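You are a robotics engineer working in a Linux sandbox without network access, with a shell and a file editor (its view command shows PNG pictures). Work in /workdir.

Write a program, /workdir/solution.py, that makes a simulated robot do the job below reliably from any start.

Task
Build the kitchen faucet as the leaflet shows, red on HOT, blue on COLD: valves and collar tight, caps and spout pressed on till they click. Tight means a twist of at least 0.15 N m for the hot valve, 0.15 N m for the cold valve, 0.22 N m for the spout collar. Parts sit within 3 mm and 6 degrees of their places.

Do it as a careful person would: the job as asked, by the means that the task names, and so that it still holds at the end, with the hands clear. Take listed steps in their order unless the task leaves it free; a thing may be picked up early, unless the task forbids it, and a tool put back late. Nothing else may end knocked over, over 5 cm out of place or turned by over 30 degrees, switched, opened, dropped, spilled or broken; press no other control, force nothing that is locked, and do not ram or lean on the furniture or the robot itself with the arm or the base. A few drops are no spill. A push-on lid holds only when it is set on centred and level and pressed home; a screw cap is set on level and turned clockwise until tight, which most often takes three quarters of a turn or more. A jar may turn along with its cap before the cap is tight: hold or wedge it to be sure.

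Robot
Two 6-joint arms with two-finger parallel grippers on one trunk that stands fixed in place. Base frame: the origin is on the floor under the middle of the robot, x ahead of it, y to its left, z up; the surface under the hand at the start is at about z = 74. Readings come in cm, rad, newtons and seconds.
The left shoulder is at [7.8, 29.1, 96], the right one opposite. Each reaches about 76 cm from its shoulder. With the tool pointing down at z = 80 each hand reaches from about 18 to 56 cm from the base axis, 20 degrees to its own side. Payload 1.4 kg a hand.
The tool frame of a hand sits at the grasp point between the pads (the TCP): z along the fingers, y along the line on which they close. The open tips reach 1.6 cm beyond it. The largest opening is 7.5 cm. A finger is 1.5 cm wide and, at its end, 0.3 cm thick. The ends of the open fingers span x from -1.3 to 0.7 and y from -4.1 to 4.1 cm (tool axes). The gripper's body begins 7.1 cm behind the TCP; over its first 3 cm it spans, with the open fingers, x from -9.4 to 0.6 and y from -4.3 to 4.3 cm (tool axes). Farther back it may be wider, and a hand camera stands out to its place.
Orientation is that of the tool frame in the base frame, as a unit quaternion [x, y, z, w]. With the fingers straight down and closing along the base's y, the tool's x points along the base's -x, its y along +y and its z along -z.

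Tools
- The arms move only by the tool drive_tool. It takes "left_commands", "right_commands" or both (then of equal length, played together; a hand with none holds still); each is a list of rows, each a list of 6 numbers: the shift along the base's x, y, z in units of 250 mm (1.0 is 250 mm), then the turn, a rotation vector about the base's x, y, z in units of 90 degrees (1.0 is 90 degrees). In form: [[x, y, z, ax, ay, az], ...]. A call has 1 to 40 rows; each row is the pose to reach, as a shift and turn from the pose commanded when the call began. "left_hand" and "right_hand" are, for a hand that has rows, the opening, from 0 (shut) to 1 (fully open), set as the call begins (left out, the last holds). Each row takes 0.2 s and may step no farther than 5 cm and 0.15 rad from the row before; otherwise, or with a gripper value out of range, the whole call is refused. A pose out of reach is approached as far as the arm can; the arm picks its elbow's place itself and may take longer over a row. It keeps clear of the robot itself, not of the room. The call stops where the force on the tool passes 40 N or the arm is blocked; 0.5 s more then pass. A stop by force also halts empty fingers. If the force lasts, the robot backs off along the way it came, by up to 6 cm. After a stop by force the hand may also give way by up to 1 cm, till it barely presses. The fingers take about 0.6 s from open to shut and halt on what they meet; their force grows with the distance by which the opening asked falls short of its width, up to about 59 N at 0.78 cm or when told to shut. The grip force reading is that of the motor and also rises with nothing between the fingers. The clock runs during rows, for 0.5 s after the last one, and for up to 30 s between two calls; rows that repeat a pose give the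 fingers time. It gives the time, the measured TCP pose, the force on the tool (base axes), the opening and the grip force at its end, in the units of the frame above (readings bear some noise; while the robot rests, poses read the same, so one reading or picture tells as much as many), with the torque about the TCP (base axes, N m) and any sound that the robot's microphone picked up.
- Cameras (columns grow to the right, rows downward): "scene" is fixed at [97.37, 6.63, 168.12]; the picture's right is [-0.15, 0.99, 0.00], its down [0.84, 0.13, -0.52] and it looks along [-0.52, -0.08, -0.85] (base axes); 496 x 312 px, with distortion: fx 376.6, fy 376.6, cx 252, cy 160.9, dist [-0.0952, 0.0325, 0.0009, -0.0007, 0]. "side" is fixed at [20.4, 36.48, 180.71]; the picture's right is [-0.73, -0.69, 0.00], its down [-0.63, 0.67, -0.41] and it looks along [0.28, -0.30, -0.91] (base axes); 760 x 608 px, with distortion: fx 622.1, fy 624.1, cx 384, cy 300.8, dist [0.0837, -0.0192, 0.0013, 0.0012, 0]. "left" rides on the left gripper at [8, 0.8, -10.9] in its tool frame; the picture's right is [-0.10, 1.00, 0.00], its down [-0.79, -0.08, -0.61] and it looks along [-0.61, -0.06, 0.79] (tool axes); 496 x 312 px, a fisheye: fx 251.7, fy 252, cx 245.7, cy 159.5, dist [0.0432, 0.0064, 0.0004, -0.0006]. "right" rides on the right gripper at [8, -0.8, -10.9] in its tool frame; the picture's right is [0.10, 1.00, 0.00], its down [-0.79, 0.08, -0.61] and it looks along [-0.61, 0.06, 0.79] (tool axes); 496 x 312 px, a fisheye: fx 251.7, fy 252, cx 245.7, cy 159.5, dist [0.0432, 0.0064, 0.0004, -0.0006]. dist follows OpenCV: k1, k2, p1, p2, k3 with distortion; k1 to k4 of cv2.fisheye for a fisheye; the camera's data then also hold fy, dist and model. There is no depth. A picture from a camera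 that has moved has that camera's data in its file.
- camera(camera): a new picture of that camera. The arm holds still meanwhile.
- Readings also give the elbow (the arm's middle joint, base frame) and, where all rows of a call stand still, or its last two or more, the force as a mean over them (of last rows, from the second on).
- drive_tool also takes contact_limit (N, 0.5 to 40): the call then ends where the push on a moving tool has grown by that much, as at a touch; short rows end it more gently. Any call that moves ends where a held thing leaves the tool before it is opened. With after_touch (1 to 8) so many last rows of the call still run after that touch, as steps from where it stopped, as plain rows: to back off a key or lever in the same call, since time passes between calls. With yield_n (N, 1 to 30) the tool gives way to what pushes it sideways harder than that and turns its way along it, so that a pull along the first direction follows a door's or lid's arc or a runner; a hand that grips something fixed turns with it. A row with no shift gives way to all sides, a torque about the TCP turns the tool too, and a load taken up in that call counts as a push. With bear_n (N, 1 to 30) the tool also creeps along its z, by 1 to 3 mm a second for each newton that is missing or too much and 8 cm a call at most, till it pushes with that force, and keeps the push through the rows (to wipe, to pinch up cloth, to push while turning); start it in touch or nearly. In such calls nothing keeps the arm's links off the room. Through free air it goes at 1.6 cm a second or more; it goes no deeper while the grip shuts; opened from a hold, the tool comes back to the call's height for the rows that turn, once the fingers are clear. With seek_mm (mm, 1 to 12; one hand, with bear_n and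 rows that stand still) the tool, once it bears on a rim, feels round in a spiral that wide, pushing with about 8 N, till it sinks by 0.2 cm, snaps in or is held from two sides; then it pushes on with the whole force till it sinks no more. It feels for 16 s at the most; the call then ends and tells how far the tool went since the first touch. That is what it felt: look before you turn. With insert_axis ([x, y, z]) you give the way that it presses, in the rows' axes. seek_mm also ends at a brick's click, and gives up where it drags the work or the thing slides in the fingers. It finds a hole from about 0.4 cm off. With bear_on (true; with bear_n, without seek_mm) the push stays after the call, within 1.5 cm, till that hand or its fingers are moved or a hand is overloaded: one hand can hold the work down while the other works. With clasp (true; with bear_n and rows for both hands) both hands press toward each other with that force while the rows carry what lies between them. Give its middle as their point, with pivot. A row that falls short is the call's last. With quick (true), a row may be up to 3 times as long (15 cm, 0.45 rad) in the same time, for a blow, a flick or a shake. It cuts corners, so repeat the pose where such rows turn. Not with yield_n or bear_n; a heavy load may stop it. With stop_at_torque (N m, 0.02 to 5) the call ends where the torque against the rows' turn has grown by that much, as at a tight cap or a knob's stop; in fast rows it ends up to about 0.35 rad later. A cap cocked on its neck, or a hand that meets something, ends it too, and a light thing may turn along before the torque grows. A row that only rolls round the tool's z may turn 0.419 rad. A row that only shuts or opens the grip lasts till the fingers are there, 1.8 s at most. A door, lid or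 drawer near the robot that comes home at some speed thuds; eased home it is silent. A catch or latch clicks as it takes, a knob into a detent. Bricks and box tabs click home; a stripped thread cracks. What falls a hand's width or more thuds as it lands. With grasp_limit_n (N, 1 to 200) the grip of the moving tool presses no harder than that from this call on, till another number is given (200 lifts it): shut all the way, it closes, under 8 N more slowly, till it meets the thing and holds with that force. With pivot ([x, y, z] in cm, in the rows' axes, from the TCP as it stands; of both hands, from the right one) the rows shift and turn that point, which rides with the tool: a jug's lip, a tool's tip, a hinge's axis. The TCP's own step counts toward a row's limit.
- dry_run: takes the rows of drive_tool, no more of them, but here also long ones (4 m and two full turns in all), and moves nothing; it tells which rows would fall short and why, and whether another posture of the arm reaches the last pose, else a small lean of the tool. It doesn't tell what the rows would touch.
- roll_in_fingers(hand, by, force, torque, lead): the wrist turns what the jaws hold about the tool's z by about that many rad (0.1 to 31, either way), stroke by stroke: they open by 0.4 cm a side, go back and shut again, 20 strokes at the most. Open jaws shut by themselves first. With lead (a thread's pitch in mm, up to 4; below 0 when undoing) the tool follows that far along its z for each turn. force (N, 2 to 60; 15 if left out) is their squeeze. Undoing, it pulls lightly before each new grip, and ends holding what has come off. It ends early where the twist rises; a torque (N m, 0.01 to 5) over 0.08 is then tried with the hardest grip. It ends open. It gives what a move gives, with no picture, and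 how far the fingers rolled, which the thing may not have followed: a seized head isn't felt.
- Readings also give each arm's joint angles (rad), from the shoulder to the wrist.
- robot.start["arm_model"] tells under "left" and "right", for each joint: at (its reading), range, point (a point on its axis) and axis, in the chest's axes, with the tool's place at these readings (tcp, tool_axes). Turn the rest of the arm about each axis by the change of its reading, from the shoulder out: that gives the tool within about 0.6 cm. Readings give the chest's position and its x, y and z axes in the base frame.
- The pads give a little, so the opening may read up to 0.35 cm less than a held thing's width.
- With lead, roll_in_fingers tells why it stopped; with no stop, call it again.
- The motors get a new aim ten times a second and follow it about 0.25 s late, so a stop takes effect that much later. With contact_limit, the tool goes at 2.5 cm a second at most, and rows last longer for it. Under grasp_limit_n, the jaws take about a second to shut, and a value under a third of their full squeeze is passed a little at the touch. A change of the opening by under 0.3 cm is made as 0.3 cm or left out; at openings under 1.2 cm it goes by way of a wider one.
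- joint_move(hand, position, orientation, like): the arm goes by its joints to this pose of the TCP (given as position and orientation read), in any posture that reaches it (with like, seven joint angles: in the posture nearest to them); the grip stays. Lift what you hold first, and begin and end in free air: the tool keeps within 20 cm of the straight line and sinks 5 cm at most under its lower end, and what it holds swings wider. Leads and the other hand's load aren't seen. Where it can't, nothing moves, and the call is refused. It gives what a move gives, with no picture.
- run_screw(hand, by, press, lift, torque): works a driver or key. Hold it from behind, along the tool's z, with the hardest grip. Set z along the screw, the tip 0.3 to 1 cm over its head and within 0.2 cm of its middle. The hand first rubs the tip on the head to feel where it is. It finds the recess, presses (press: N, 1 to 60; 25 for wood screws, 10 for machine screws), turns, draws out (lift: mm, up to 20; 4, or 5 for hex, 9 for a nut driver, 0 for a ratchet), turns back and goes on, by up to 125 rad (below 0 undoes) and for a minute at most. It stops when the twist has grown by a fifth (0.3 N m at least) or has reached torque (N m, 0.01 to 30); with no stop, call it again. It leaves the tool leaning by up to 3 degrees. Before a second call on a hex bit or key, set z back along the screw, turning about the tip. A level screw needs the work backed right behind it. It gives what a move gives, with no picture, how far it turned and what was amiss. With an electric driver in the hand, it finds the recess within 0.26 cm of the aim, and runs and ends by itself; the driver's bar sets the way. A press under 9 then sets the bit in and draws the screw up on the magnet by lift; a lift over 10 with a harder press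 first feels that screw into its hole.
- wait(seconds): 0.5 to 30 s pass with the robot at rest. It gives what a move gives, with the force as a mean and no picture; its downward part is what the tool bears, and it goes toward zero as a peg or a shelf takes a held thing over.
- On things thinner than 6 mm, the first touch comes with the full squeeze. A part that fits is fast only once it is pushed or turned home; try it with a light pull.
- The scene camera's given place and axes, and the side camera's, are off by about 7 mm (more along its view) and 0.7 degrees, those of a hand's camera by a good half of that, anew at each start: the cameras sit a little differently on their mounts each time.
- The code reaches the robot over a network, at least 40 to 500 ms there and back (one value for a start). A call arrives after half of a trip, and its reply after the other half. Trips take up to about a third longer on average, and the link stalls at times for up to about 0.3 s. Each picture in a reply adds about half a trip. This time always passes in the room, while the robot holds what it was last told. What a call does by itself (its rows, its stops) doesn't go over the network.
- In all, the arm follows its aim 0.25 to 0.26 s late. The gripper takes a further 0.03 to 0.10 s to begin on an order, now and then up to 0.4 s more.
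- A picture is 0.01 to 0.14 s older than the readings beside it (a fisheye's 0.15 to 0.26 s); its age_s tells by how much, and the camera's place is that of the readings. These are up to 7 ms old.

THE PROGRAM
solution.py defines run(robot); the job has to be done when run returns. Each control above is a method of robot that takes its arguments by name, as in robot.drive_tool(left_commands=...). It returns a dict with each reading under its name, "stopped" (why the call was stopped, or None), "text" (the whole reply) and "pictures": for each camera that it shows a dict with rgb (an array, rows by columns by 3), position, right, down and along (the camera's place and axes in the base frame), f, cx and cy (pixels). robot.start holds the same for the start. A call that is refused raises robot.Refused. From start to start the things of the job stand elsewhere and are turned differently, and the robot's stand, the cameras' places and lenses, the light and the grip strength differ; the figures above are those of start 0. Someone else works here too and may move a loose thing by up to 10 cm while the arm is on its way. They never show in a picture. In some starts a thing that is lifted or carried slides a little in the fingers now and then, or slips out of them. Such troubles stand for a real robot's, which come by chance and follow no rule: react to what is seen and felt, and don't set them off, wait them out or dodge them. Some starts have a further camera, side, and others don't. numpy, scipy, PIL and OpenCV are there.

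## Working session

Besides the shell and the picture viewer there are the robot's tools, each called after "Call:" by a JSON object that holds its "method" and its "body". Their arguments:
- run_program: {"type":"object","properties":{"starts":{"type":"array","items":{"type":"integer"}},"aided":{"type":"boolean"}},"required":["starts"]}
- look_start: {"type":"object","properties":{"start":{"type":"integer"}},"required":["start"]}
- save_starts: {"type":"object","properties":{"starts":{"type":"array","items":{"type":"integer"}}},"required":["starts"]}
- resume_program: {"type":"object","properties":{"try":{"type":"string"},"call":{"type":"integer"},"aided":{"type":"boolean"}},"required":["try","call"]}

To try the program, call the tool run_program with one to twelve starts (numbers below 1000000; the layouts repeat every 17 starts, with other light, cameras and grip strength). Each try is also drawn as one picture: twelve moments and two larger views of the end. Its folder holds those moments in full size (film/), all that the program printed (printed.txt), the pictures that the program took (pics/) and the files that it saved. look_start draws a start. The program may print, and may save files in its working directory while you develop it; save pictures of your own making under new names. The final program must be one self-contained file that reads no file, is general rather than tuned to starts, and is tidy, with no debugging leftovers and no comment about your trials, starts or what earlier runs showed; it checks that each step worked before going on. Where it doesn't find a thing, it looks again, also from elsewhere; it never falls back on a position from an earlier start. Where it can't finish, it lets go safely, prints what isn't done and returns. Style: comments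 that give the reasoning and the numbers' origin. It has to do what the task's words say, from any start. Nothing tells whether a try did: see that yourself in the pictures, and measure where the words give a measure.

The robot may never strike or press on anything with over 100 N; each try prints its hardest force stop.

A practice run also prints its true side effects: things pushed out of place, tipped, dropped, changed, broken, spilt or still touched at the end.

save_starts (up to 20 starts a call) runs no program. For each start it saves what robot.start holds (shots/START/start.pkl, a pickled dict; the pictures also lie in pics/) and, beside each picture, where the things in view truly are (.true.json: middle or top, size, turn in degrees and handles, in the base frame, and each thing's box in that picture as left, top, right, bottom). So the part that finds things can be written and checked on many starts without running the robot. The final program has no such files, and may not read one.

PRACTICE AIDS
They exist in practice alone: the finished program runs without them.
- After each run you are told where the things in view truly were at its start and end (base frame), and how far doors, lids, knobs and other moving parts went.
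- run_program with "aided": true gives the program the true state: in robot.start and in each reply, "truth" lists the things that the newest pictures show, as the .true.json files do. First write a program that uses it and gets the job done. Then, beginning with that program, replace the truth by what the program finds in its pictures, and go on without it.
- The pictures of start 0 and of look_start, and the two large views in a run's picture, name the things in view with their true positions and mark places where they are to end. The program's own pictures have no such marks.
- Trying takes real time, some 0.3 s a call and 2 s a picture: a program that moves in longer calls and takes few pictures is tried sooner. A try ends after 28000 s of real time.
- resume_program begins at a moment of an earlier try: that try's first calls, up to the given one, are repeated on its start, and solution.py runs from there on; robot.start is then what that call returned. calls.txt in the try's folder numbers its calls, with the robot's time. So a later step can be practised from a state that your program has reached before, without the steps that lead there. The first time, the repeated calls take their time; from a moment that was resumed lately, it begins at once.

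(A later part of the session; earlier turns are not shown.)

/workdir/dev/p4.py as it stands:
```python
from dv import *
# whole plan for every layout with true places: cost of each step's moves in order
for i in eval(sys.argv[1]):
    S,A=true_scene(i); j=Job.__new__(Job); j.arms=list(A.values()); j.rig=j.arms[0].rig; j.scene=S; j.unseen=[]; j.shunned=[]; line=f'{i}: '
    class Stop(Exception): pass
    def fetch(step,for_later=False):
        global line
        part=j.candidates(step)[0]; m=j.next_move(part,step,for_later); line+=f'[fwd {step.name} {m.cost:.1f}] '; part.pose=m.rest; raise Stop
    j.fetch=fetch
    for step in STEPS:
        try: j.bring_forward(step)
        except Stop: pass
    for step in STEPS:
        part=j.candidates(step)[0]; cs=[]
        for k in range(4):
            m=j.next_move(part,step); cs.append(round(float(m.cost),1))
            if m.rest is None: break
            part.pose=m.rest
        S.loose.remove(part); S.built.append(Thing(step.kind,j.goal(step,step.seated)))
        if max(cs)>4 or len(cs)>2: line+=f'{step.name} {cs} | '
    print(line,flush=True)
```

```bash
cd /workdir && cat src/85_job.py && cat src/80_fit_in.py
```

```text
# ------------------------------------------------------------------ the job

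class Defeat(Exception):
    """The job can't be finished."""


class Job(Fitter):
    """Builds the faucet step by step, and takes a step up anew where it goes wrong."""

    def __init__(self, robot):
        super().__init__(robot)
        self.left = list(STEPS)      # the steps that aren't done yet
        self.current = None          # the one that was last taken up

    def next_move(self, part, step, for_later=False):
        """The move that brings this loose part nearer to its place."""
        everything = self.scene.loose
        self.scene.loose = [other for other in everything if other is not part]
        solids = {arm: self.solids(arm, other_parked=True) for arm in self.arms}
        spots = free_spots(self.scene, self.things())
        self.scene.loose = everything
        return Planner(part.shape, self.scene, solids, self.shunned).plan(
            part.pose, self.goal(step, step.release), self.approach_height(step) - step.release, spots, for_later)

    def candidates(self, step):
        """The loose parts for this step, the one farthest to its side first."""
        parts = [part for part in self.scene.loose if part.shape is step.kind]
        return sorted(parts, key=lambda part: -step.side * carry(inverse(self.scene.front()), part.middle)[1])

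    def fetch(self, step, for_later=False):
        """Pick up a part for this step; returns the move that it is taken for."""
        for away in (30.0, 24.0, 20.0):
            if not self.candidates(step):
                self.search([], away=away)
        if not self.candidates(step):
            raise Defeat(f"no {step.kind.name} was found")
        part = self.candidates(step)[0]
        move = self.next_move(part, step, for_later)
        arm = move.arm or min(self.arms, key=lambda arm: distance(arm_base(arm.side), part.middle))
        for _ in range(2):       # an arm finds its way best by its own camera
            part, pictures = self.inspect(part, arm)
            move = self.next_move(part, step, for_later)
            if move.arm in (arm, None):
                break
            arm = move.arm
        if move.cost > 30:
            raise Setback(f"the {step.kind.name} is out of reach")
        self.park(self.other(move.arm))
        self.take(move, part, [picture for picture in pictures if picture.arm is move.arm])
        return move

    def bring_forward(self, step):
        """Move this step's part now if it will be hard to get at once the faucet has grown beside it."""
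        scene, earlier = self.scene, STEPS[:STEPS.index(step)]
        parts = self.candidates(step)
        if not parts or not over(scene.on_faucet([block(shift(8.0), 20, 25, 0, 1)]), parts[0].middle[None])[0]:
            return
        self.scene = copy.copy(scene)
        self.scene.built = [Thing(each.kind, self.goal(each, each.seated)) for each in earlier]
        self.scene.loose = [part for part in scene.loose if part.shape in [each.kind for each in STEPS[len(earlier):]]]
        later = self.next_move(parts[0], step).cost
        self.scene = scene
        if later > 3 and self.next_move(parts[0], step, for_later=True).cost < later - 0.5:
            move = self.fetch(step, for_later=True)
            self.set_down(move.arm, move.put, move.rest)

    def put_in(self, step):
        # A part that has fallen from the hand and isn't found nearby may have fallen onto its place.
        again, self.current = self.current is step, step
        nearest = min(self.arms, key=lambda arm: distance(arm_base(arm.side), place_of(self.goal(step, 0))))
        if again and step.kind in self.scene.missing() and self.confirm(nearest, step):
            return
        for _ in range(4):
            move = self.fetch(step)
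            if move.rest is None:
                break
            self.set_down(move.arm, move.put, move.rest)
        else:
            raise Setback(f"the {step.name} couldn't be brought into a good grip")
        arm, opening, clicks = move.arm, move.grip.opening, self.rig.clicks
        self.insert(arm, step, move.put)
        if step.kind is SEAL:
            self.slip_on(arm)
            opening = 2.0       # the inner fingertip opens across the post's top
        part = arm.holding()
        self.scene.lost.append(part)      # until it is seen again
        self.let_go(arm, opening, HANDLING[step.kind].clear_way(inverse(arm.held.pose)))
        if not self.confirm(arm, step, part.pose, self.rig.clicks > clicks):
            raise Setback(f"the {step.name} doesn't sit well")

    def confirm(self, arm, step, pose=None, clicked=False):
        """Whether this step's part is built in. If it is seen at its place but isn't, it counts as loose."""
        seen, sits = self.check(arm, step, pose)
        for _ in range(7):
            if not sits and step.kind is SEAL and seen.rating > 0.45 and distance(seen.middle, place_of(self.goal(step, 79.6))) < 1.5:
                seen, sits = self.check(self.ease_down(step, seen), step, seen.pose)
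        goal = self.goal(step, step.rests_at)
        # Only its click tells that a pressed part is home, and that is believed unless the part shows elsewhere.
        built = clicked and (seen.rating < 0.6 or distance(place_of(seen.pose), place_of(goal)) < 0.8) if step.push else sits
        if built:
            self.scene.built.append(Thing(step.kind, turned_like(goal, seen.pose, 0.0)))
        elif seen.rating > 0.6:
            self.scene.loose.append(Thing(step.kind, seen.pose))
        self.scene.lost = [part for part in self.scene.lost if part.shape in self.scene.missing()]
        return built

    def do(self, step):
        if len(self.scene.built) == STEPS.index(step):
            self.put_in(step)
        if step.twist:
            self.screw(step, self.scene.built[-1])
        if step.kind is SPOUT:
            self.square_up(step, self.scene.built[-1])
        self.left.remove(step)

    def recover(self):
        """Empty the hands, and look round the places where parts were lost."""
        for arm in self.arms:
            if arm.held is not None:
                if arm.slipped or arm.width < EMPTY:
                    self.scene.lost.append(arm.holding())
                    arm.held, arm.slipped = None, False
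                    arm.nudge(3.0 * UP, step=1.0)
                else:
                    self.lay_aside(arm)
        while self.scene.lost:
            part = self.scene.lost[0]
            self.search([], near=part.middle, reach=10.0 + part.shape.size)
            self.scene.lost = [other for other in self.scene.lost if other is not part]

    def persist(self, action, *arguments, tries=7):
        for k in range(tries):
            self.daring = 1.5 * max(k - 1, 0)
            try:
                if k:
                    self.recover()
                return action(*arguments)
            except Setback as setback:
                print(f"Setback: {setback}")
        raise Defeat("it went wrong too often")

    def build(self):
        for step in STEPS:
            self.persist(self.bring_forward, step)
        for step in STEPS:
            self.persist(self.do, step)

    def stand_down(self):
        """Put away what is held, and take the hands clear."""
        for arm in sorted(self.arms, key=lambda arm: arm.held is None):
            with contextlib.suppress(Setback):
                if arm.held is not None:
                    self.lay_aside(arm)
        for arm in self.arms[::-1] + self.arms:      # one may be in the other's way
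            with contextlib.suppress(Setback):
                self.park(arm)


def run(robot):
    job = Job(robot)
    try:
        job.persist(job.survey, tries=2)
        job.build()
    except Defeat as defeat:
        print(f"Giving up: {defeat}")
    job.stand_down()
    print("Not done: " + ", ".join(step.name for step in job.left) if job.left else "The faucet is built.")


# ------------------------------------------------------------------ the leaflet's steps

class Step:
    """One step of the leaflet. The heights are those of the part's foot: where it first can meet
    what it goes onto, below which it is surely on, where it is let go, and where it ends. side
    is 1 for HOT, -1 for COLD. A part that clicks takes a push (N); one that screws, a twist (N m)."""

    def __init__(self, kind, side, entry, inside, release, seated, push=0.0, twist=0.0):
        self.kind, self.side, self.push, self.twist = kind, side, push, twist
        self.entry, self.inside, self.release, self.seated = entry, inside, release, seated
        self.rests_at = release if twist else seated      # once it is let go
        self.name = {1: "hot ", 0: "", -1: "cold "}[side] + kind.name.split()[-1]
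        # The handles have to stand square and the spout to face the front; the others may have any turn.
        self.period = kind.period if kind in (HANDLE, SPOUT) else 0.0


STEPS = (
    # The fingers can't open inside of the seat, so the washer falls its last 6 mm.
    [Step(WASHER, side, SEAT_TOP, 79.85, 79.4, 78.8) for side in (1, -1)]
    # A valve goes over the washer's stem, and its thread then draws it in by 5 mm.
    + [Step(kind, side, 81.6, 80.6, 80.0, 79.5, twist=0.15) for kind, side in ((HOT_VALVE, 1), (COLD_VALVE, -1))]
    + [Step(SHROUD, side, 81.9, 79.1, DECK_TOP, DECK_TOP) for side in (1, -1)]
    + [Step(HANDLE, side, 86.2, 84.1, 83.6, 83.6) for side in (1, -1)]
    + [Step(kind, side, 86.2, 85.75, 85.25, 85.25, push=16) for kind, side in ((HOT_CAP, 1), (COLD_CAP, -1))]
    # The finger in the seal doesn't pass over the post, so the seal is let go at its top.
    + [Step(SEAL, 0, POST_TOP + 0.2, 81.0, 80.8, DECK_TOP), Step(COLLAR, 0, POST_TOP, 79.9, 79.4, 78.9, twist=0.22),
       Step(SPOUT, 0, 83.7, 82.4, 81.5, 81.5, push=27)])


def next_try(misses):
    """Where to try a part next, off the measured middle of its place: the likeliest spot that no miss rules out."""
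    spots = np.array([(x, y, 0) for x in np.arange(-10, 11) for y in np.arange(-10, 11)]) * 0.05
    odds = np.exp(-0.5 * (spots ** 2).sum(1) / 0.17 ** 2)
    for miss in misses:
        odds *= 1 - 0.9 * np.exp(-0.5 * ((spots - miss) ** 2).sum(1) / 0.1 ** 2)
    return spots[odds.argmax()]


class Fitter(Hands):
    """Puts held parts into their places, and screws them tight."""

    def goal(self, step, height):
        return self.scene.front() @ shift(0, step.side * SEAT_Y, height)

    def approach_height(self, step):
        """From this height of its foot on, a part is well clear of what stands in its place."""
        tops = [solid.pose[2, 3] + solid.half[2] for solid in solids_of(self.scene.built)
                if over([solid], place_of(self.goal(step, 0))[None])[0]]
        return max(tops + [step.entry]) + 2.3

    def over_goal(self, arm, step, height):
        """The tool pose that has the held part in line with its place, its foot at this height."""
        return turned_like(self.goal(step, height), arm.holding().pose, step.period) @ arm.grip.offer @ inverse(arm.held.pose)

    def sideways(self, arm, step):
        """How far the held part's foot is off the axis of its place."""
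        return (place_of(arm.holding().pose @ inverse(arm.grip.offer)) - place_of(self.goal(step, 0))) * [1, 1, 0]

    # -------------------------------------------------------------- measuring at the faucet

    def anchored(self, picture, step, others, whole=None):
        """The picture with its place taken from the faucet in it, which is surer than the arm's readings."""
        fit = Fit(whole or self.scene.whole(), picture, shift(*place_of(self.goal(step, step.entry))), spread_of(0.25, 0.01), others)
        if fit.support > 0.3 and fit.count > 40:
            picture.put(self.scene.faucet.pose @ inverse(fit.pose) @ picture.pose, 0.03)
        return picture

    def post_watcher(self, arm, step, unlike=()):
        """Bring the other hand to where it sees the place of the arm's part from the side, if it can.

        A part swings about the line on which the fingers close, so it shows best along that."""
        watcher, put = self.other(arm), self.over_goal(arm, step, step.release)
        points = carry(self.goal(step, step.entry), [(x, y, z) for x in (-0.7, 0.7) for y in (-0.7, 0.7) for z in (0.1, 1.2)])
        azimuth = wrap(heading(put[:, 1]) - heading(points[0] - arm_base(watcher.side)), math.pi)
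        hands = [arm.pose, put, raised(backed(put, HANDLING[step.kind].clear_way(inverse(arm.held.pose))), 0.6)]
        pose, cost = self.viewpoint_for(watcher, points, 1.0, 21.0, azimuth, unlike,
                                        hiding=[Fingers(arm.width, self.over_goal(arm, step, step.entry + 0.6))],
                                        solids=[solid for hand in hands for solid in arm_solids(arm, hand)])
        if cost < 12:
            with contextlib.suppress(Setback):
                self.go(watcher, pose, opening=FULL_OPENING)

    def measure(self, arm, step, may_have_slid=False, twice=False):
        """See where the held part is: from its own hand and from the other, which may take two views."""
        pictures = [self.look(arm), self.look(self.other(arm))]
        if twice:
            self.post_watcher(arm, step, pictures[1:])
            pictures.append(self.look(self.other(arm)))
        held, fingers = arm.holding(), Fingers(arm.width, arm.pose)
        pictures = [self.anchored(picture, step, [held, fingers]) for picture in pictures]
        # The fingers fix it along their y; across that it may have slid or swung.
        pivot, others = arm.pose @ shift(*PAD), [self.scene.whole(), fingers]
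        seen = held.located(pictures, spread_of((0.2, 0.15, 0.2), (0.012, 0.025, 0.02)), others, pivot)
        if may_have_slid:
            swing = 0.2 if step.kind.size > 1.4 else 0.04      # a cap is too small to show its lean
            for slide in [(0, 0, 0), (0, 0, 0.9), (0.8, 0, 0.4), (-0.8, 0, 0.4), (0, 0, -0.9)]:
                slid = Thing(step.kind, arm.pose @ shift(*slide) @ arm.held.pose).located(
                    pictures, spread_of((0.5, 0.15, 0.5), (0.03, swing, 0.1)), others, pivot)
                seen = slid if slid.support > 1.12 * seen.support else seen
                if seen.support > 0.6 * step.kind.usual:
                    break
        if seen.support < 0.35 * step.kind.usual:
            raise Setback(f"the {step.kind.name} can't be made out in the hand")
        arm.held = Thing(step.kind, inverse(arm.pose) @ seen.pose)
        return distance(place_of(seen.pose), place_of(held.pose)) + 3 * angle_between(seen.pose, turned_like(held.pose, seen.pose, step.period))

    # -------------------------------------------------------------- putting in

    def line_up(self, arm, step, twice):
        """Bring the held part to just over its place, measuring till that changes nothing much."""
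        self.measure(arm, step, may_have_slid=True, twice=twice)
        for _ in range(3):
            self.insist(arm.drive([self.over_goal(arm, step, height) for height in (arm.holding().pose[2, 3], step.entry + 0.6)], step=0.8))
            if self.measure(arm, step, twice=twice) < 0.25:
                break

    def insert(self, arm, step, put):
        """Lower the held part into its place, and press it home if it has to click."""
        self.go(arm, raised(put, self.approach_height(step) - step.release))
        self.post_watcher(arm, step)
        misses = []
        while len(misses) < 12:
            if len(misses) % 3 == 0:
                self.line_up(arm, step, twice=bool(misses) or step.kind is SPOUT)
            aim, clicks, entered = next_try(misses), self.rig.clicks, []
            arm.settle(shift(*aim) @ self.over_goal(arm, step, step.entry + 0.6))

            def steer():     # once it has entered, the part is guided by what it goes onto
                if arm.holding().pose[2, 3] < step.entry - 0.1:
                    return np.zeros(3)
                entered.append(self.sideways(arm, step))
                return aim - entered[-1]

            def clicked():
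                return self.rig.clicks > clicks

            depth = arm.holding().pose[2, 3] - step.release + 0.7 * (step.kind is not WASHER)
            if step.kind is WASHER:
                depth = min(depth, lowest_tip(arm.side, arm.width, arm.pose) - SEAT_TOP - 0.3)
            freely = self.sink(arm, depth, 4.0, steer, clicked)
            if step.push and not clicked() and arm.holding().pose[2, 3] < step.inside + 0.35:
                self.press(arm, step.push)
            if clicked() or arm.holding().pose[2, 3] < (step.entry - 0.2 if freely else step.inside):
                return
            misses.append(entered[-1] if entered else aim)
            self.relax(arm)
            self.insist(arm.nudge((step.entry + 0.7 - arm.holding().pose[2, 3]) * UP, step=0.5))
        self.insist(arm.nudge((self.approach_height(step) - step.entry) * UP, step=1.0))
        raise Setback(f"the {step.name} doesn't go in")

    def slip_on(self, arm):
        """Draw the seal's pinched side out over the post's edge, till its free side bears on the post."""
        outward = unit(arm.pose[:3, 1] * [1, 1, 0]) * np.sign(arm.grip.place[1, 3])
        self.relax(arm)
        arm.settle(shift(*(0.55 * outward + 0.1 * UP)) @ arm.pose, 0.1)

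    def ease_down(self, step, seal):
        """Free a seal that hangs cocked on its post: one fingertip wipes its high side off the
        top, then both push it down, astride the post. Returns the arm that has done it."""
        high, opening = -unit(seal.pose[:3, 2] * [1, 1, 0]), 2.4
        azimuths, tilts = np.meshgrid(np.radians(np.arange(-180, 180, 10)), np.arange(0, 0.8, 0.08))
        tools = self.goal(step, POST_TOP + 0.25) @ pointing(azimuths.ravel(), tilts.ravel()) @ shift(-0.55, 0, -TIP)
        costs = np.array([strain(arm, raised(tools, 1.0), opening, self.solids(arm, other_parked=True))
                          + strain(arm, np.array([raised(tools, -1.5), raised(tools, 4.0)]), opening, []).sum(0)
                          + 3 * tilts.ravel() ** 2 - 6 * (tools[:, :3, 1] @ high) ** 2 for arm in self.arms])
        which, k = np.unravel_index(costs.argmin(), costs.shape)
        arm, astride = self.arms[which], tools[k]
        # The wiping finger starts over the ring's hole, which lies the farther out the steeper it hangs.
        top = (carry(seal.pose, SEAL.middle) - place_of(self.goal(step, 0))) @ high + 1.385 * seal.pose[2, 2]
        start = astride @ shift(y=min(top - 2.7, -1.5) * np.sign(astride[:3, 1] @ high))
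        self.park(self.other(arm))
        self.go(arm, raised(start, 3.0), opening=opening)
        self.approach(arm, start)
        self.approach(arm, astride)
        self.sink(arm, 1.8, 8.0, lambda: (place_of(astride) - place_of(arm.pose)) * [1, 1, 0])
        self.insist(arm.drive([arm.pose, raised(astride, 1.0), raised(astride, 4.0)], step=1.0))
        arm.hold_still(1, opening=FULL_OPENING)
        return arm

    def perches(self, step, pose):
        """Where a part may be that has been let go over its place, turned like pose, or in any way if that is None."""
        if step.kind is SEAL:      # it may hang on the post's edge, leaning any way, a little or steeply
            return [self.goal(step, 80.0) @ spin(Z, yaw) @ shift(out) @ spin(Y, lean) @ shift(*-SEAL.middle)
                    for out, lean, count in ((0.1, 0.45, 6), (0.7, 0.95, 12)) for yaw in np.arange(count) * 2 * math.pi / count]
        if pose is not None:
            return [pose, raised(pose, step.entry - pose[2, 3])]
        return [self.goal(step, height) @ spin(Z, yaw) for height in (step.release, step.entry) for yaw in step.kind.yaws(np.eye(4))[::2]]

    def check(self, arm, step, pose=None):
        """Look at the place of this step, over which the arm has just let go of a part at this pose,
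        if one is given. Returns the part as it is seen, and whether it sits in its place."""
        goal = Thing(step.kind, self.goal(step, step.rests_at))
        goal.pose = turned_like(goal.pose, goal.pose if pose is None else pose, step.period)
        in_place, guesses = Thing(WASHER_STEM if step.kind is WASHER else step.kind, goal.pose), self.perches(step, pose)
        for close in (False, True)[pose is None:]:
            if close:
                self.unseen = solids_of([goal] + [Thing(step.kind, guess) for guess in guesses])
                pictures, others = self.try_looks(arm, [(goal.middle, 0.5, 17 + step.kind.size, {"azimuth": a}) for a in (-0.6, 0.6)]), []
                self.unseen = []
            else:
                pictures, others = [self.look(arm), self.look(self.other(arm))], [Fingers(arm.width, arm.pose)]
            pictures = [self.anchored(picture, step, others + [goal]) for picture in pictures]
            others = others + [self.scene.whole()]
            seated = in_place.located(pictures, spread_of(0.1, 0.03), others)
            astray = max((Thing(step.kind, guess).located(pictures, spread_of(0.4, 0.15), others) for guess in guesses),
                         key=lambda part: part.support)
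            seen = astray if astray.support > 1.2 * seated.support else seated
            seen.rating = seen.support / step.kind.usual
            # The task allows 3 mm and 6 degrees.
            askew = angle_between(seen.pose, turned_like(goal.pose, seen.pose, step.period))
            off = distance(place_of(seen.pose), place_of(goal.pose)) if step.kind is SPOUT else distance(seen.middle, goal.middle)
            if seen.rating > 0.5 and off < 0.35 and askew < (0.09 if step.kind is HANDLE else 0.2):
                return seen, True
        return seen, False

    def square_up(self, step, spout):
        """Swivel the spout till its outlet faces the front within 1.3 degrees, which is 2.5 mm there."""
        goal, grip = self.goal(step, step.seated), on_arc(0.8, 0)
        planner = Planner(SPOUT, self.scene, {}, [])
        self.scene.built.remove(spout)
        planner.solids = {arm: self.solids(arm, other_parked=True) for arm in self.arms}
        whole = self.scene.whole()
        self.scene.built.append(spout)
        ways = [(cost + 2 * (tilt - 0.15) ** 2, arm, tool) for arm in self.arms
                for tilt, cost, tool in zip(TILTS, *planner.reaches(arm, grip, goal, np.abs(TILTS - 0.4) < 0.5))]
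        cost, arm, tool = min(ways, key=lambda way: way[0])
        held, aim = inverse(goal) @ tool, 0.0
        for tried in range(5):
            # From above, the line of its arc shows against the faucet's edges.
            pictures = []
            for _ in range(2):
                pictures += self.try_looks(arm, [(carry(goal, (-4, 0, 6)), 0.1, 27.0, {"unlike": pictures})])
            seen = Thing(SPOUT, spout.pose).located([self.anchored(picture, step, [], whole) for picture in pictures],
                                                    spread_of(0.15, (0.01, 0.01, 0.05)), [whole], goal @ shift(z=15))
            askew = heading((inverse(goal) @ seen.pose)[:, 0])
            spout.pose = goal @ spin(Z, askew)
            if abs(askew) < 0.022 or tried == 4 or cost > 10 or seen.support < 0.5 * SPOUT.usual:
                return
            aim -= 0.7 * askew * (tried > 0)      # what is left after a turn is the arm's own error
            self.go(arm, backed(spout.pose @ held, 5.0), opening=grip.opening)
            if self.approach(arm, spout.pose @ held):
                arm.hold_still(1, opening=0.0)
                arm.settle(goal @ spin(Z, aim) @ held)
            self.let_go(arm, grip.opening, 5.0)

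    # -------------------------------------------------------------- screwing

    def strokes(self, centre, opening):
        """The arm, the tool's tilt, and the first azimuth and the sweep of the longest stroke that is clear."""
        best = (-np.inf,)
        azimuths, tilts = np.radians(np.arange(-180, 181, 10)), np.arange(0.1, 0.95, 0.08)
        for arm in self.arms:
            tools = centre @ pointing(azimuths[None], tilts[:, None] + 0 * azimuths) @ shift(*-PAD)
            costs = (strain(arm, tools, opening, self.solids(arm, other_parked=True))
                     + strain(arm, raised(tools, -0.4), opening, []) + strain(arm, raised(tools, 7), opening, []))
            for (k, tilt), sixths in itertools.product(enumerate(tilts), (1, 2, 3)):
                worst = np.lib.stride_tricks.sliding_window_view(costs[k], 6 * sixths + 1).max(1)
                worth = 0.6 * sixths - worst.min() - 3 * (tilt - 0.26) ** 2
                if worth > best[0]:
                    best = worth, arm, tilt, azimuths[worst.argmin() + 6 * sixths], sixths * math.pi / 3
        if best[0] < -10:
            raise Setback("there is no room for the hand to turn")
        return best[1:]

    def screw(self, step, part):
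        """Turn the part clockwise, stroke by stroke, till it takes well over the twist that is asked."""
        height, width = (81.8, 2.9) if step.kind is not COLLAR else (82.4, 3.3)
        centre, opening = self.goal(step, height), width + 1.5
        arm, tilt, first, sweep = self.strokes(centre, opening)

        def tools(start, end, press=0.0):
            azimuths = np.linspace(start, end, 2 + int(abs(end - start) / 0.11))[1:]
            return raised(centre, -press) @ pointing(azimuths, tilt) @ shift(*-PAD)

        def azimuth():
            return first + wrap(heading((inverse(centre) @ arm.pose)[:, 1]) - math.pi / 2 - first + sweep / 2) - sweep / 2

        self.park(self.other(arm))
        start = tools(first, first)[-1]
        self.go(arm, raised(start, 7.0), opening=opening)
        turned, idle, tight = 0.0, [], False
        there = self.approach(arm, start)
        while there and not tight and turned < 5 * 2 * math.pi:        # three turns are usual
            arm.hold_still(1, opening=0.0)
            there = width - 0.7 < arm.width < width + 0.4
            for _ in range(12 * there):
                # The thread only takes under a light push, which the soft joints give for 3.5 mm.
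                if arm.drive(tools(azimuth(), first - sweep, 0.35), stop_at_torque=0.35):
                    idle.append(arm.reading("ft_torque")[2])
                    break
                tight = self.holds_twist(arm, centre, np.median(idle or [0.1]) + step.twist + 0.2)
                if tight or azimuth() < first - sweep + 0.05:
                    break
            turned += first - azimuth()
            part.pose = self.goal(step, step.seated if tight else step.release) @ spin(Z, azimuth() + math.pi / 2)
            self.relax(arm)
            arm.hold_still(1, opening=opening)
            if there and not tight:
                self.insist(arm.drive(tools(azimuth(), first), turn=0.14))
                arm.settle(start, 0.12)
        self.insist(arm.nudge(7.0 * UP))
        if not tight:
            raise Setback(f"the {step.name} doesn't get tight")

    def holds_twist(self, arm, centre, twist):
        """Turn on by small steps; tells whether the twist then rises to this and stays."""
        twists = []
        for _ in range(8):
            self.insist(arm.drive(centre @ spin(Z, -0.04) @ inverse(centre) @ arm.to_true(arm.aim), rest=3))
            twists.append(arm.reading("ft_torque")[2])
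            if len(twists) > 1 and min(twists[-2:]) > twist:
                return True
            if len(twists) > 2 and twists[-1] < twists[-3] + 0.1 and twists[-1] < twist:
                break
        return False
```

```bash
cd /workdir && cat dev/h.py dev/g3.py mk.sh && time python3 - "[0,5,9]" < dev/p4.py
```

```text
# ---------------------------------------------------------------- dev harness
import os,pickle,time,traceback,resource
np.set_printoptions(precision=2,suppress=True,linewidth=200)
START=int(os.getcwd().split('start')[-1]); LOG=open('log.txt','w',buffering=1)
NAMES={'jumper washer':WASHER,'hot valve':HOT_VALVE,'cold valve':COLD_VALVE,'valve shroud':SHROUD,'cross handle':HANDLE,'hot index cap':HOT_CAP,'cold index cap':COLD_CAP,'spout seal':SEAL,'spout collar':COLLAR,'swan neck spout':SPOUT}
BY={k.name:k for k in PARTS}
FAU=[(53.5,0),(48.5,0),(38.5,-5),(43.5,-5),(43.5,5),(53.5,-5),(53.5,5),(43.5,-5),(38.5,5),(53.5,5),(48.5,5),(53.5,0),(53.5,5),(53.5,-5),(43.5,0),(43.5,0),(53.5,5)][START%17]
SEEN={}; J=None; NP=[0]; NC=[0]; TRUTH=[[]]; CTX=['']
def log(*a): LOG.write(f"[{NC[0]} {J.rig.readings['clock']:.0f}s] "+' '.join(str(x) for x in a)+'\n')
def pack(t): return t and (t.shape.name,t.pose)
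def state(j):
    s=j.scene
    return dict(cal={a.name:(a.errors,a.fingertips) for a in j.arms},held={a.name:pack(a.held) for a in j.arms},scene=s and (s.faucet.pose,s.spout_board,s.valve_board,s.leaflet,[pack(q) for q in s.loose],[pack(q) for q in s.built],s.hot_is_left))
def restore(j,d):
    for a in j.arms: a.errors,a.fingertips=d['cal'][a.name]
    F,sb,vb,lf,L,B,h=d['scene']; s=j.scene=Scene(F); s.spout_board,s.valve_board,s.leaflet,s.hot_is_left=sb,vb,lf,h
    s.loose=[Thing(BY[n],T) for n,T in L]; [setattr(q,'rating',.9) for q in s.loose]; s.built=[Thing(BY[n],T) for n,T in B]
def versus(q):
    "estimate minus truth of the middle, in the true frame"
    G=shift(*FAU)@inverse(J.scene.faucet.pose); m=carry(G,q.middle); c=[t for t in TRUTH[0] if NAMES.get(t['name']) is q.shape]
    if not c: return 'no truth'
    t=min(c,key=lambda t:distance(t['centre'],m)); return f"err {m-t['centre']} tilt {math.degrees(math.acos(min(1,q.pose[2,2]))):.0f}/{t['tilt']} true {t['centre']} yaw {t['yaw']}"
_call=Rig.call
def call(s,name,**k):
    r=_call(s,name,**k); NC[0]+=1
    if name=='camera':
        NP[0]+=1; TRUTH[0]=r.get('truth') or []; SEEN.update({(t['name'],k):t for t in TRUTH[0] if t['name'] in NAMES for k in [[u for u in TRUTH[0] if u['name']==t['name']].index(t)]}); p=dict(r['pictures'][k['camera']]); p['rgb']=cv2.imencode('.png',p['rgb'])[1]
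        pickle.dump(dict(cam=k['camera'],tag=CTX[0],n=NP[0],call=NC[0],pic=p,r={a:b for a,b in s.readings.items() if a not in('pictures','text','arm_model','truth')},truth=r.get('truth'),state=state(J)),open(f'snap{NP[0]:04d}.pkl','wb'))
    else:
        x=[l for l in r['text'].split('\n') if 'heard' in l or 'reach' in l]
        if x or (r['stopped'] and 'asked' not in r['stopped']): log('   !',r['stopped'],*[l[:200] for l in x])
    return r
Rig.call=call
def traced(cls,name,show):
    f=getattr(cls,name)
    def g(s,*a,**k):
        old=CTX[0]; CTX[0]=name
        try: r=f(s,*a,**k)
        except Setback as e: log('  ',name,'SETBACK',e); raise
        finally: CTX[0]=old
        x=show(s,r,*a,**k)
        if x: log('  ',name,x)
        return r
    setattr(cls,name,g)
def tl(T): return round(math.degrees(math.acos(np.clip(-T[2,2],-1,1))))
def sup(q): return ' '.join(f'{f.support:.2f}/{f.count}' for f in q.fits)
def names(L): return [(q.shape.name,round(float(q.rating),2),np.round(q.middle,1).tolist()) for q in L]
traced(Job,'next_move',lambda s,m,part,step,*a,**k: f"{part.shape.name} "+('NONE' if m.arm is None else f"{m.arm.name} grip {HANDLING[part.shape].grips.index(m.grip)} cost {m.cost:.1f} tilt {tl(m.pick)}>{tl(m.put)} from {part.middle} rest {None if m.rest is None else (place_of(m.rest),upright(m.rest))}"))
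traced(Job,'inspect',lambda s,r,part,arm: f"pic {NP[0]} {r[0].rating:.2f} {sup(r[0])} moved {r[0].middle-part.middle} {versus(r[0])}")
_search=Job.search; WHOLE=[0]
def search(s,p,near=None,**k):
    if near is None and NP[0]>40:
        WHOLE[0]+=1
        if WHOLE[0]>2: raise Defeat('dev: too many searches')
    before=list(s.scene.loose); m=[x.name for x in s.scene.missing()]; CTX[0]='search'; _search(s,p,near,**k)
    log(f"   search pic {NP[0]} for {m} near {near} {k} found {names([q for q in s.scene.loose if q not in before])} truth",[(t['name'],t['centre'],t['tilt']) for t in SEEN.values() if NAMES[t['name']].name in m])
Job.search=search
traced(Job,'take',lambda s,r,m,part,p: f"pic {NP[0]} {SUP[0][-1]} width {m.arm.width} force {m.arm.reading('grasp_force')} hold {place_of(m.arm.held.pose)}")
traced(Job,'set_down',lambda s,r,*a: 'ok')
traced(Job,'lay_aside',lambda s,r,*a: 'ok')
traced(Job,'measure',lambda s,r,arm,step,**k: f"pic {NP[0]} d {r:.2f} off {s.sideways(arm,step)[:2]} z {arm.holding().pose[2,3]:.2f} hold {place_of(arm.held.pose)} {SUP[0][-1-bool(k.get('may_have_slid')):]} {versus(arm.holding())}")
traced(Job,'check',lambda s,r,arm,step,p=None: f"pic {NP[0]} {'BLIND ' if p is None else ''}{r[1]} rating {r[0].rating:.2f} {sup(r[0])} off {place_of(r[0].pose)-place_of(s.goal(step,step.release if step.twist else step.seated))} {versus(Thing(step.kind,r[0].pose))}")
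traced(Job,'strokes',lambda s,r,*a: f"{r[0].name} {np.array(r[1:])}")
traced(Job,'screw',lambda s,r,*a: f"tight")
traced(Job,'insert',lambda s,r,*a: None)
traced(Job,'holds_twist',lambda s,r,arm,c,t: f"{r} need {t:.2f} {TR[-6:]}")
traced(Job,'approach',lambda s,r,arm,g: not r and f"FAILED {place_of(arm.pose)-place_of(g)}")
SUP=[[]]; TR=[]; _loc=Thing.located
def located(s,*a,**k):
    r=_loc(s,*a,**k); SUP[0]=(SUP[0]+[sup(r)])[-4:]; return r
Thing.located=located
TRACE=open('trace.pkl','wb'); SINK=[None]; _send=Arm.send
def send(s,poses,**k):
    a0=s.aim; r=_send(s,poses,**k)
    pickle.dump(dict(n=NC[0],ctx=CTX[0],arm=s.name,a0=a0,aim=poses[-1],rows=len(poses),k=k,ok=r,read=s.read_pose(),true=s.pose,q=s.reading('joint angles'),f=s.reading('force'),t=s.reading('ft_torque'),w=s.width,clock=s.rig.readings['clock']),TRACE); TRACE.flush()
    TR.append(s.reading('ft_torque')[2])
    if SINK[0] is not None: SINK[0].append(f"{zof(s):.2f}/{s.reading('force')[2]:.0f}")
    if 'stop_at_torque' in k: STROKES.append(f"{'' if r else '!'}{s.reading('ft_torque')[2]:.2f}/{s.reading('force')[2]:.0f}/{s.pose[2,3]:.2f}/{s.width}")
    return r
STROKES=[]; _screw=Job.screw
def screw(s,*a):
    try: return _screw(s,*a)
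    finally: log('     strokes',*STROKES); STROKES.clear()
Job.screw=screw
def zof(a): return a.holding().pose[2,3] if a.held else carry(a.pose,[.13,0,TIP])[2]
Arm.send=send; _sink=Job.sink
def sink(s,arm,depth,push,*a,**k):
    SINK[0]=[f"{zof(arm):.2f}/{arm.reading('force')[2]:.0f}"]
    try: return _sink(s,arm,depth,push,*a,**k)
    finally: log(f'   sink {depth:.2f} {push}',*(SINK[0] if len(SINK[0])<14 else SINK[0][:3]+['..']+SINK[0][-10:]),'' if arm.held is None else f'foot {place_of(inverse(s.scene.faucet.pose)@arm.holding().pose)[:2]}'); SINK[0]=None
Job.sink=sink; _do=Job.do
def do(s,step): log('STEP',step.name); return _do(s,step)
Job.do=do
_print=print
def print(*a): log('>>',*a); _print(*[str(x)[:90] for x in a])
_survey=Job.survey; FRESH=[False]
def survey(j):
    f=f'/workdir/v/cache{START}.pkl'
    if os.path.exists(f) and not FRESH[0]: return restore(j,pickle.load(open(f,'rb')))
    _survey(j); log('survey',NP[0],'faucet',j.scene.faucet.pose[:2,3]-FAU,j.scene.hot_is_left,'missing',[k.name for k in j.scene.missing()],'cpu',round(time.process_time()))
    log('loose',[(q.shape.name,round(float(q.rating),2)) for q in j.scene.loose])
    pickle.dump(state(j),open(f,'wb'))
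Job.survey=survey; _init=Job.__init__
def init(j,robot):
    global J
    pickle.dump(dict(robot.start),open('start.pkl','wb')); _init(j,robot); J=j
Job.__init__=init
def begin(robot): j=Job(robot); j.survey(); return j
def guarded(f):
    def run(robot):
        try: f(robot)
        except Exception: x=traceback.format_exc(); log(x); _print(x[-200:])
        log('END cpu',round(time.process_time()),'MB',resource.getrusage(0).ru_maxrss//1024,'pics',NP[0])
    return run
traced(Job,'ease_down',lambda s,r,step,seal: f"{r.name} high {-unit(seal.pose[:3,2]*[1,1,0])} tool y {r.pose[:3,1]} tilt {tl(r.pose)}")
_press=Job.press
def press(s,arm,push):
    SINK[0]=[f"{zof(arm):.2f}/{arm.reading('force')[2]:.0f}"]; c=s.rig.clicks
    try: return _press(s,arm,push)
    finally: log(f'   press {push} click {s.rig.clicks-c}',*(SINK[0] if len(SINK[0])<16 else SINK[0][:4]+['..']+SINK[0][-11:]),f'foot {place_of(inverse(s.scene.faucet.pose)@arm.holding().pose)[:2]}'); SINK[0]=None
Job.press=press
_sq=Job.square_up
def square_up(s,step,spout):
    _tl=Job.try_looks
    def tlk(s,*a):
        y=math.degrees(heading((inverse(s.goal(step,0))@spout.pose)[:,0])); r=_tl(s,*a)
        log('   square: believed',round(y,1),'pics',NP[0],'truth',[(t['yaw'],t['centre']) for t in TRUTH[0] if 'swan' in t['name']]); return r
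    Job.try_looks=tlk; CTX[0]='square'
    try: return _sq(s,step,spout)
    finally: Job.try_looks=_tl; log('   square end',round(math.degrees(heading((inverse(s.goal(step,0))@spout.pose)[:,0])),1),SUP[0][-1])
Job.square_up=square_up
FRESH[0]=True
run=guarded(run)
#!/bin/bash
# mk.sh exp : experiment build from all src modules, the dev harness and a dev file
cd /workdir; cat src/*.py dev/h.py dev/$1.py > solution.py; python3 -m py_compile solution.py
0: hot valve [5.6, 1.9] | hot handle [6.6, 1.0] | 
5: [fwd cold cap 1.6] 
9: hot handle [4.8, 0.8] | seal [4.3, 0.6] | 
real	0m52.388s
user	0m52.892s
sys	0m0.096s
```

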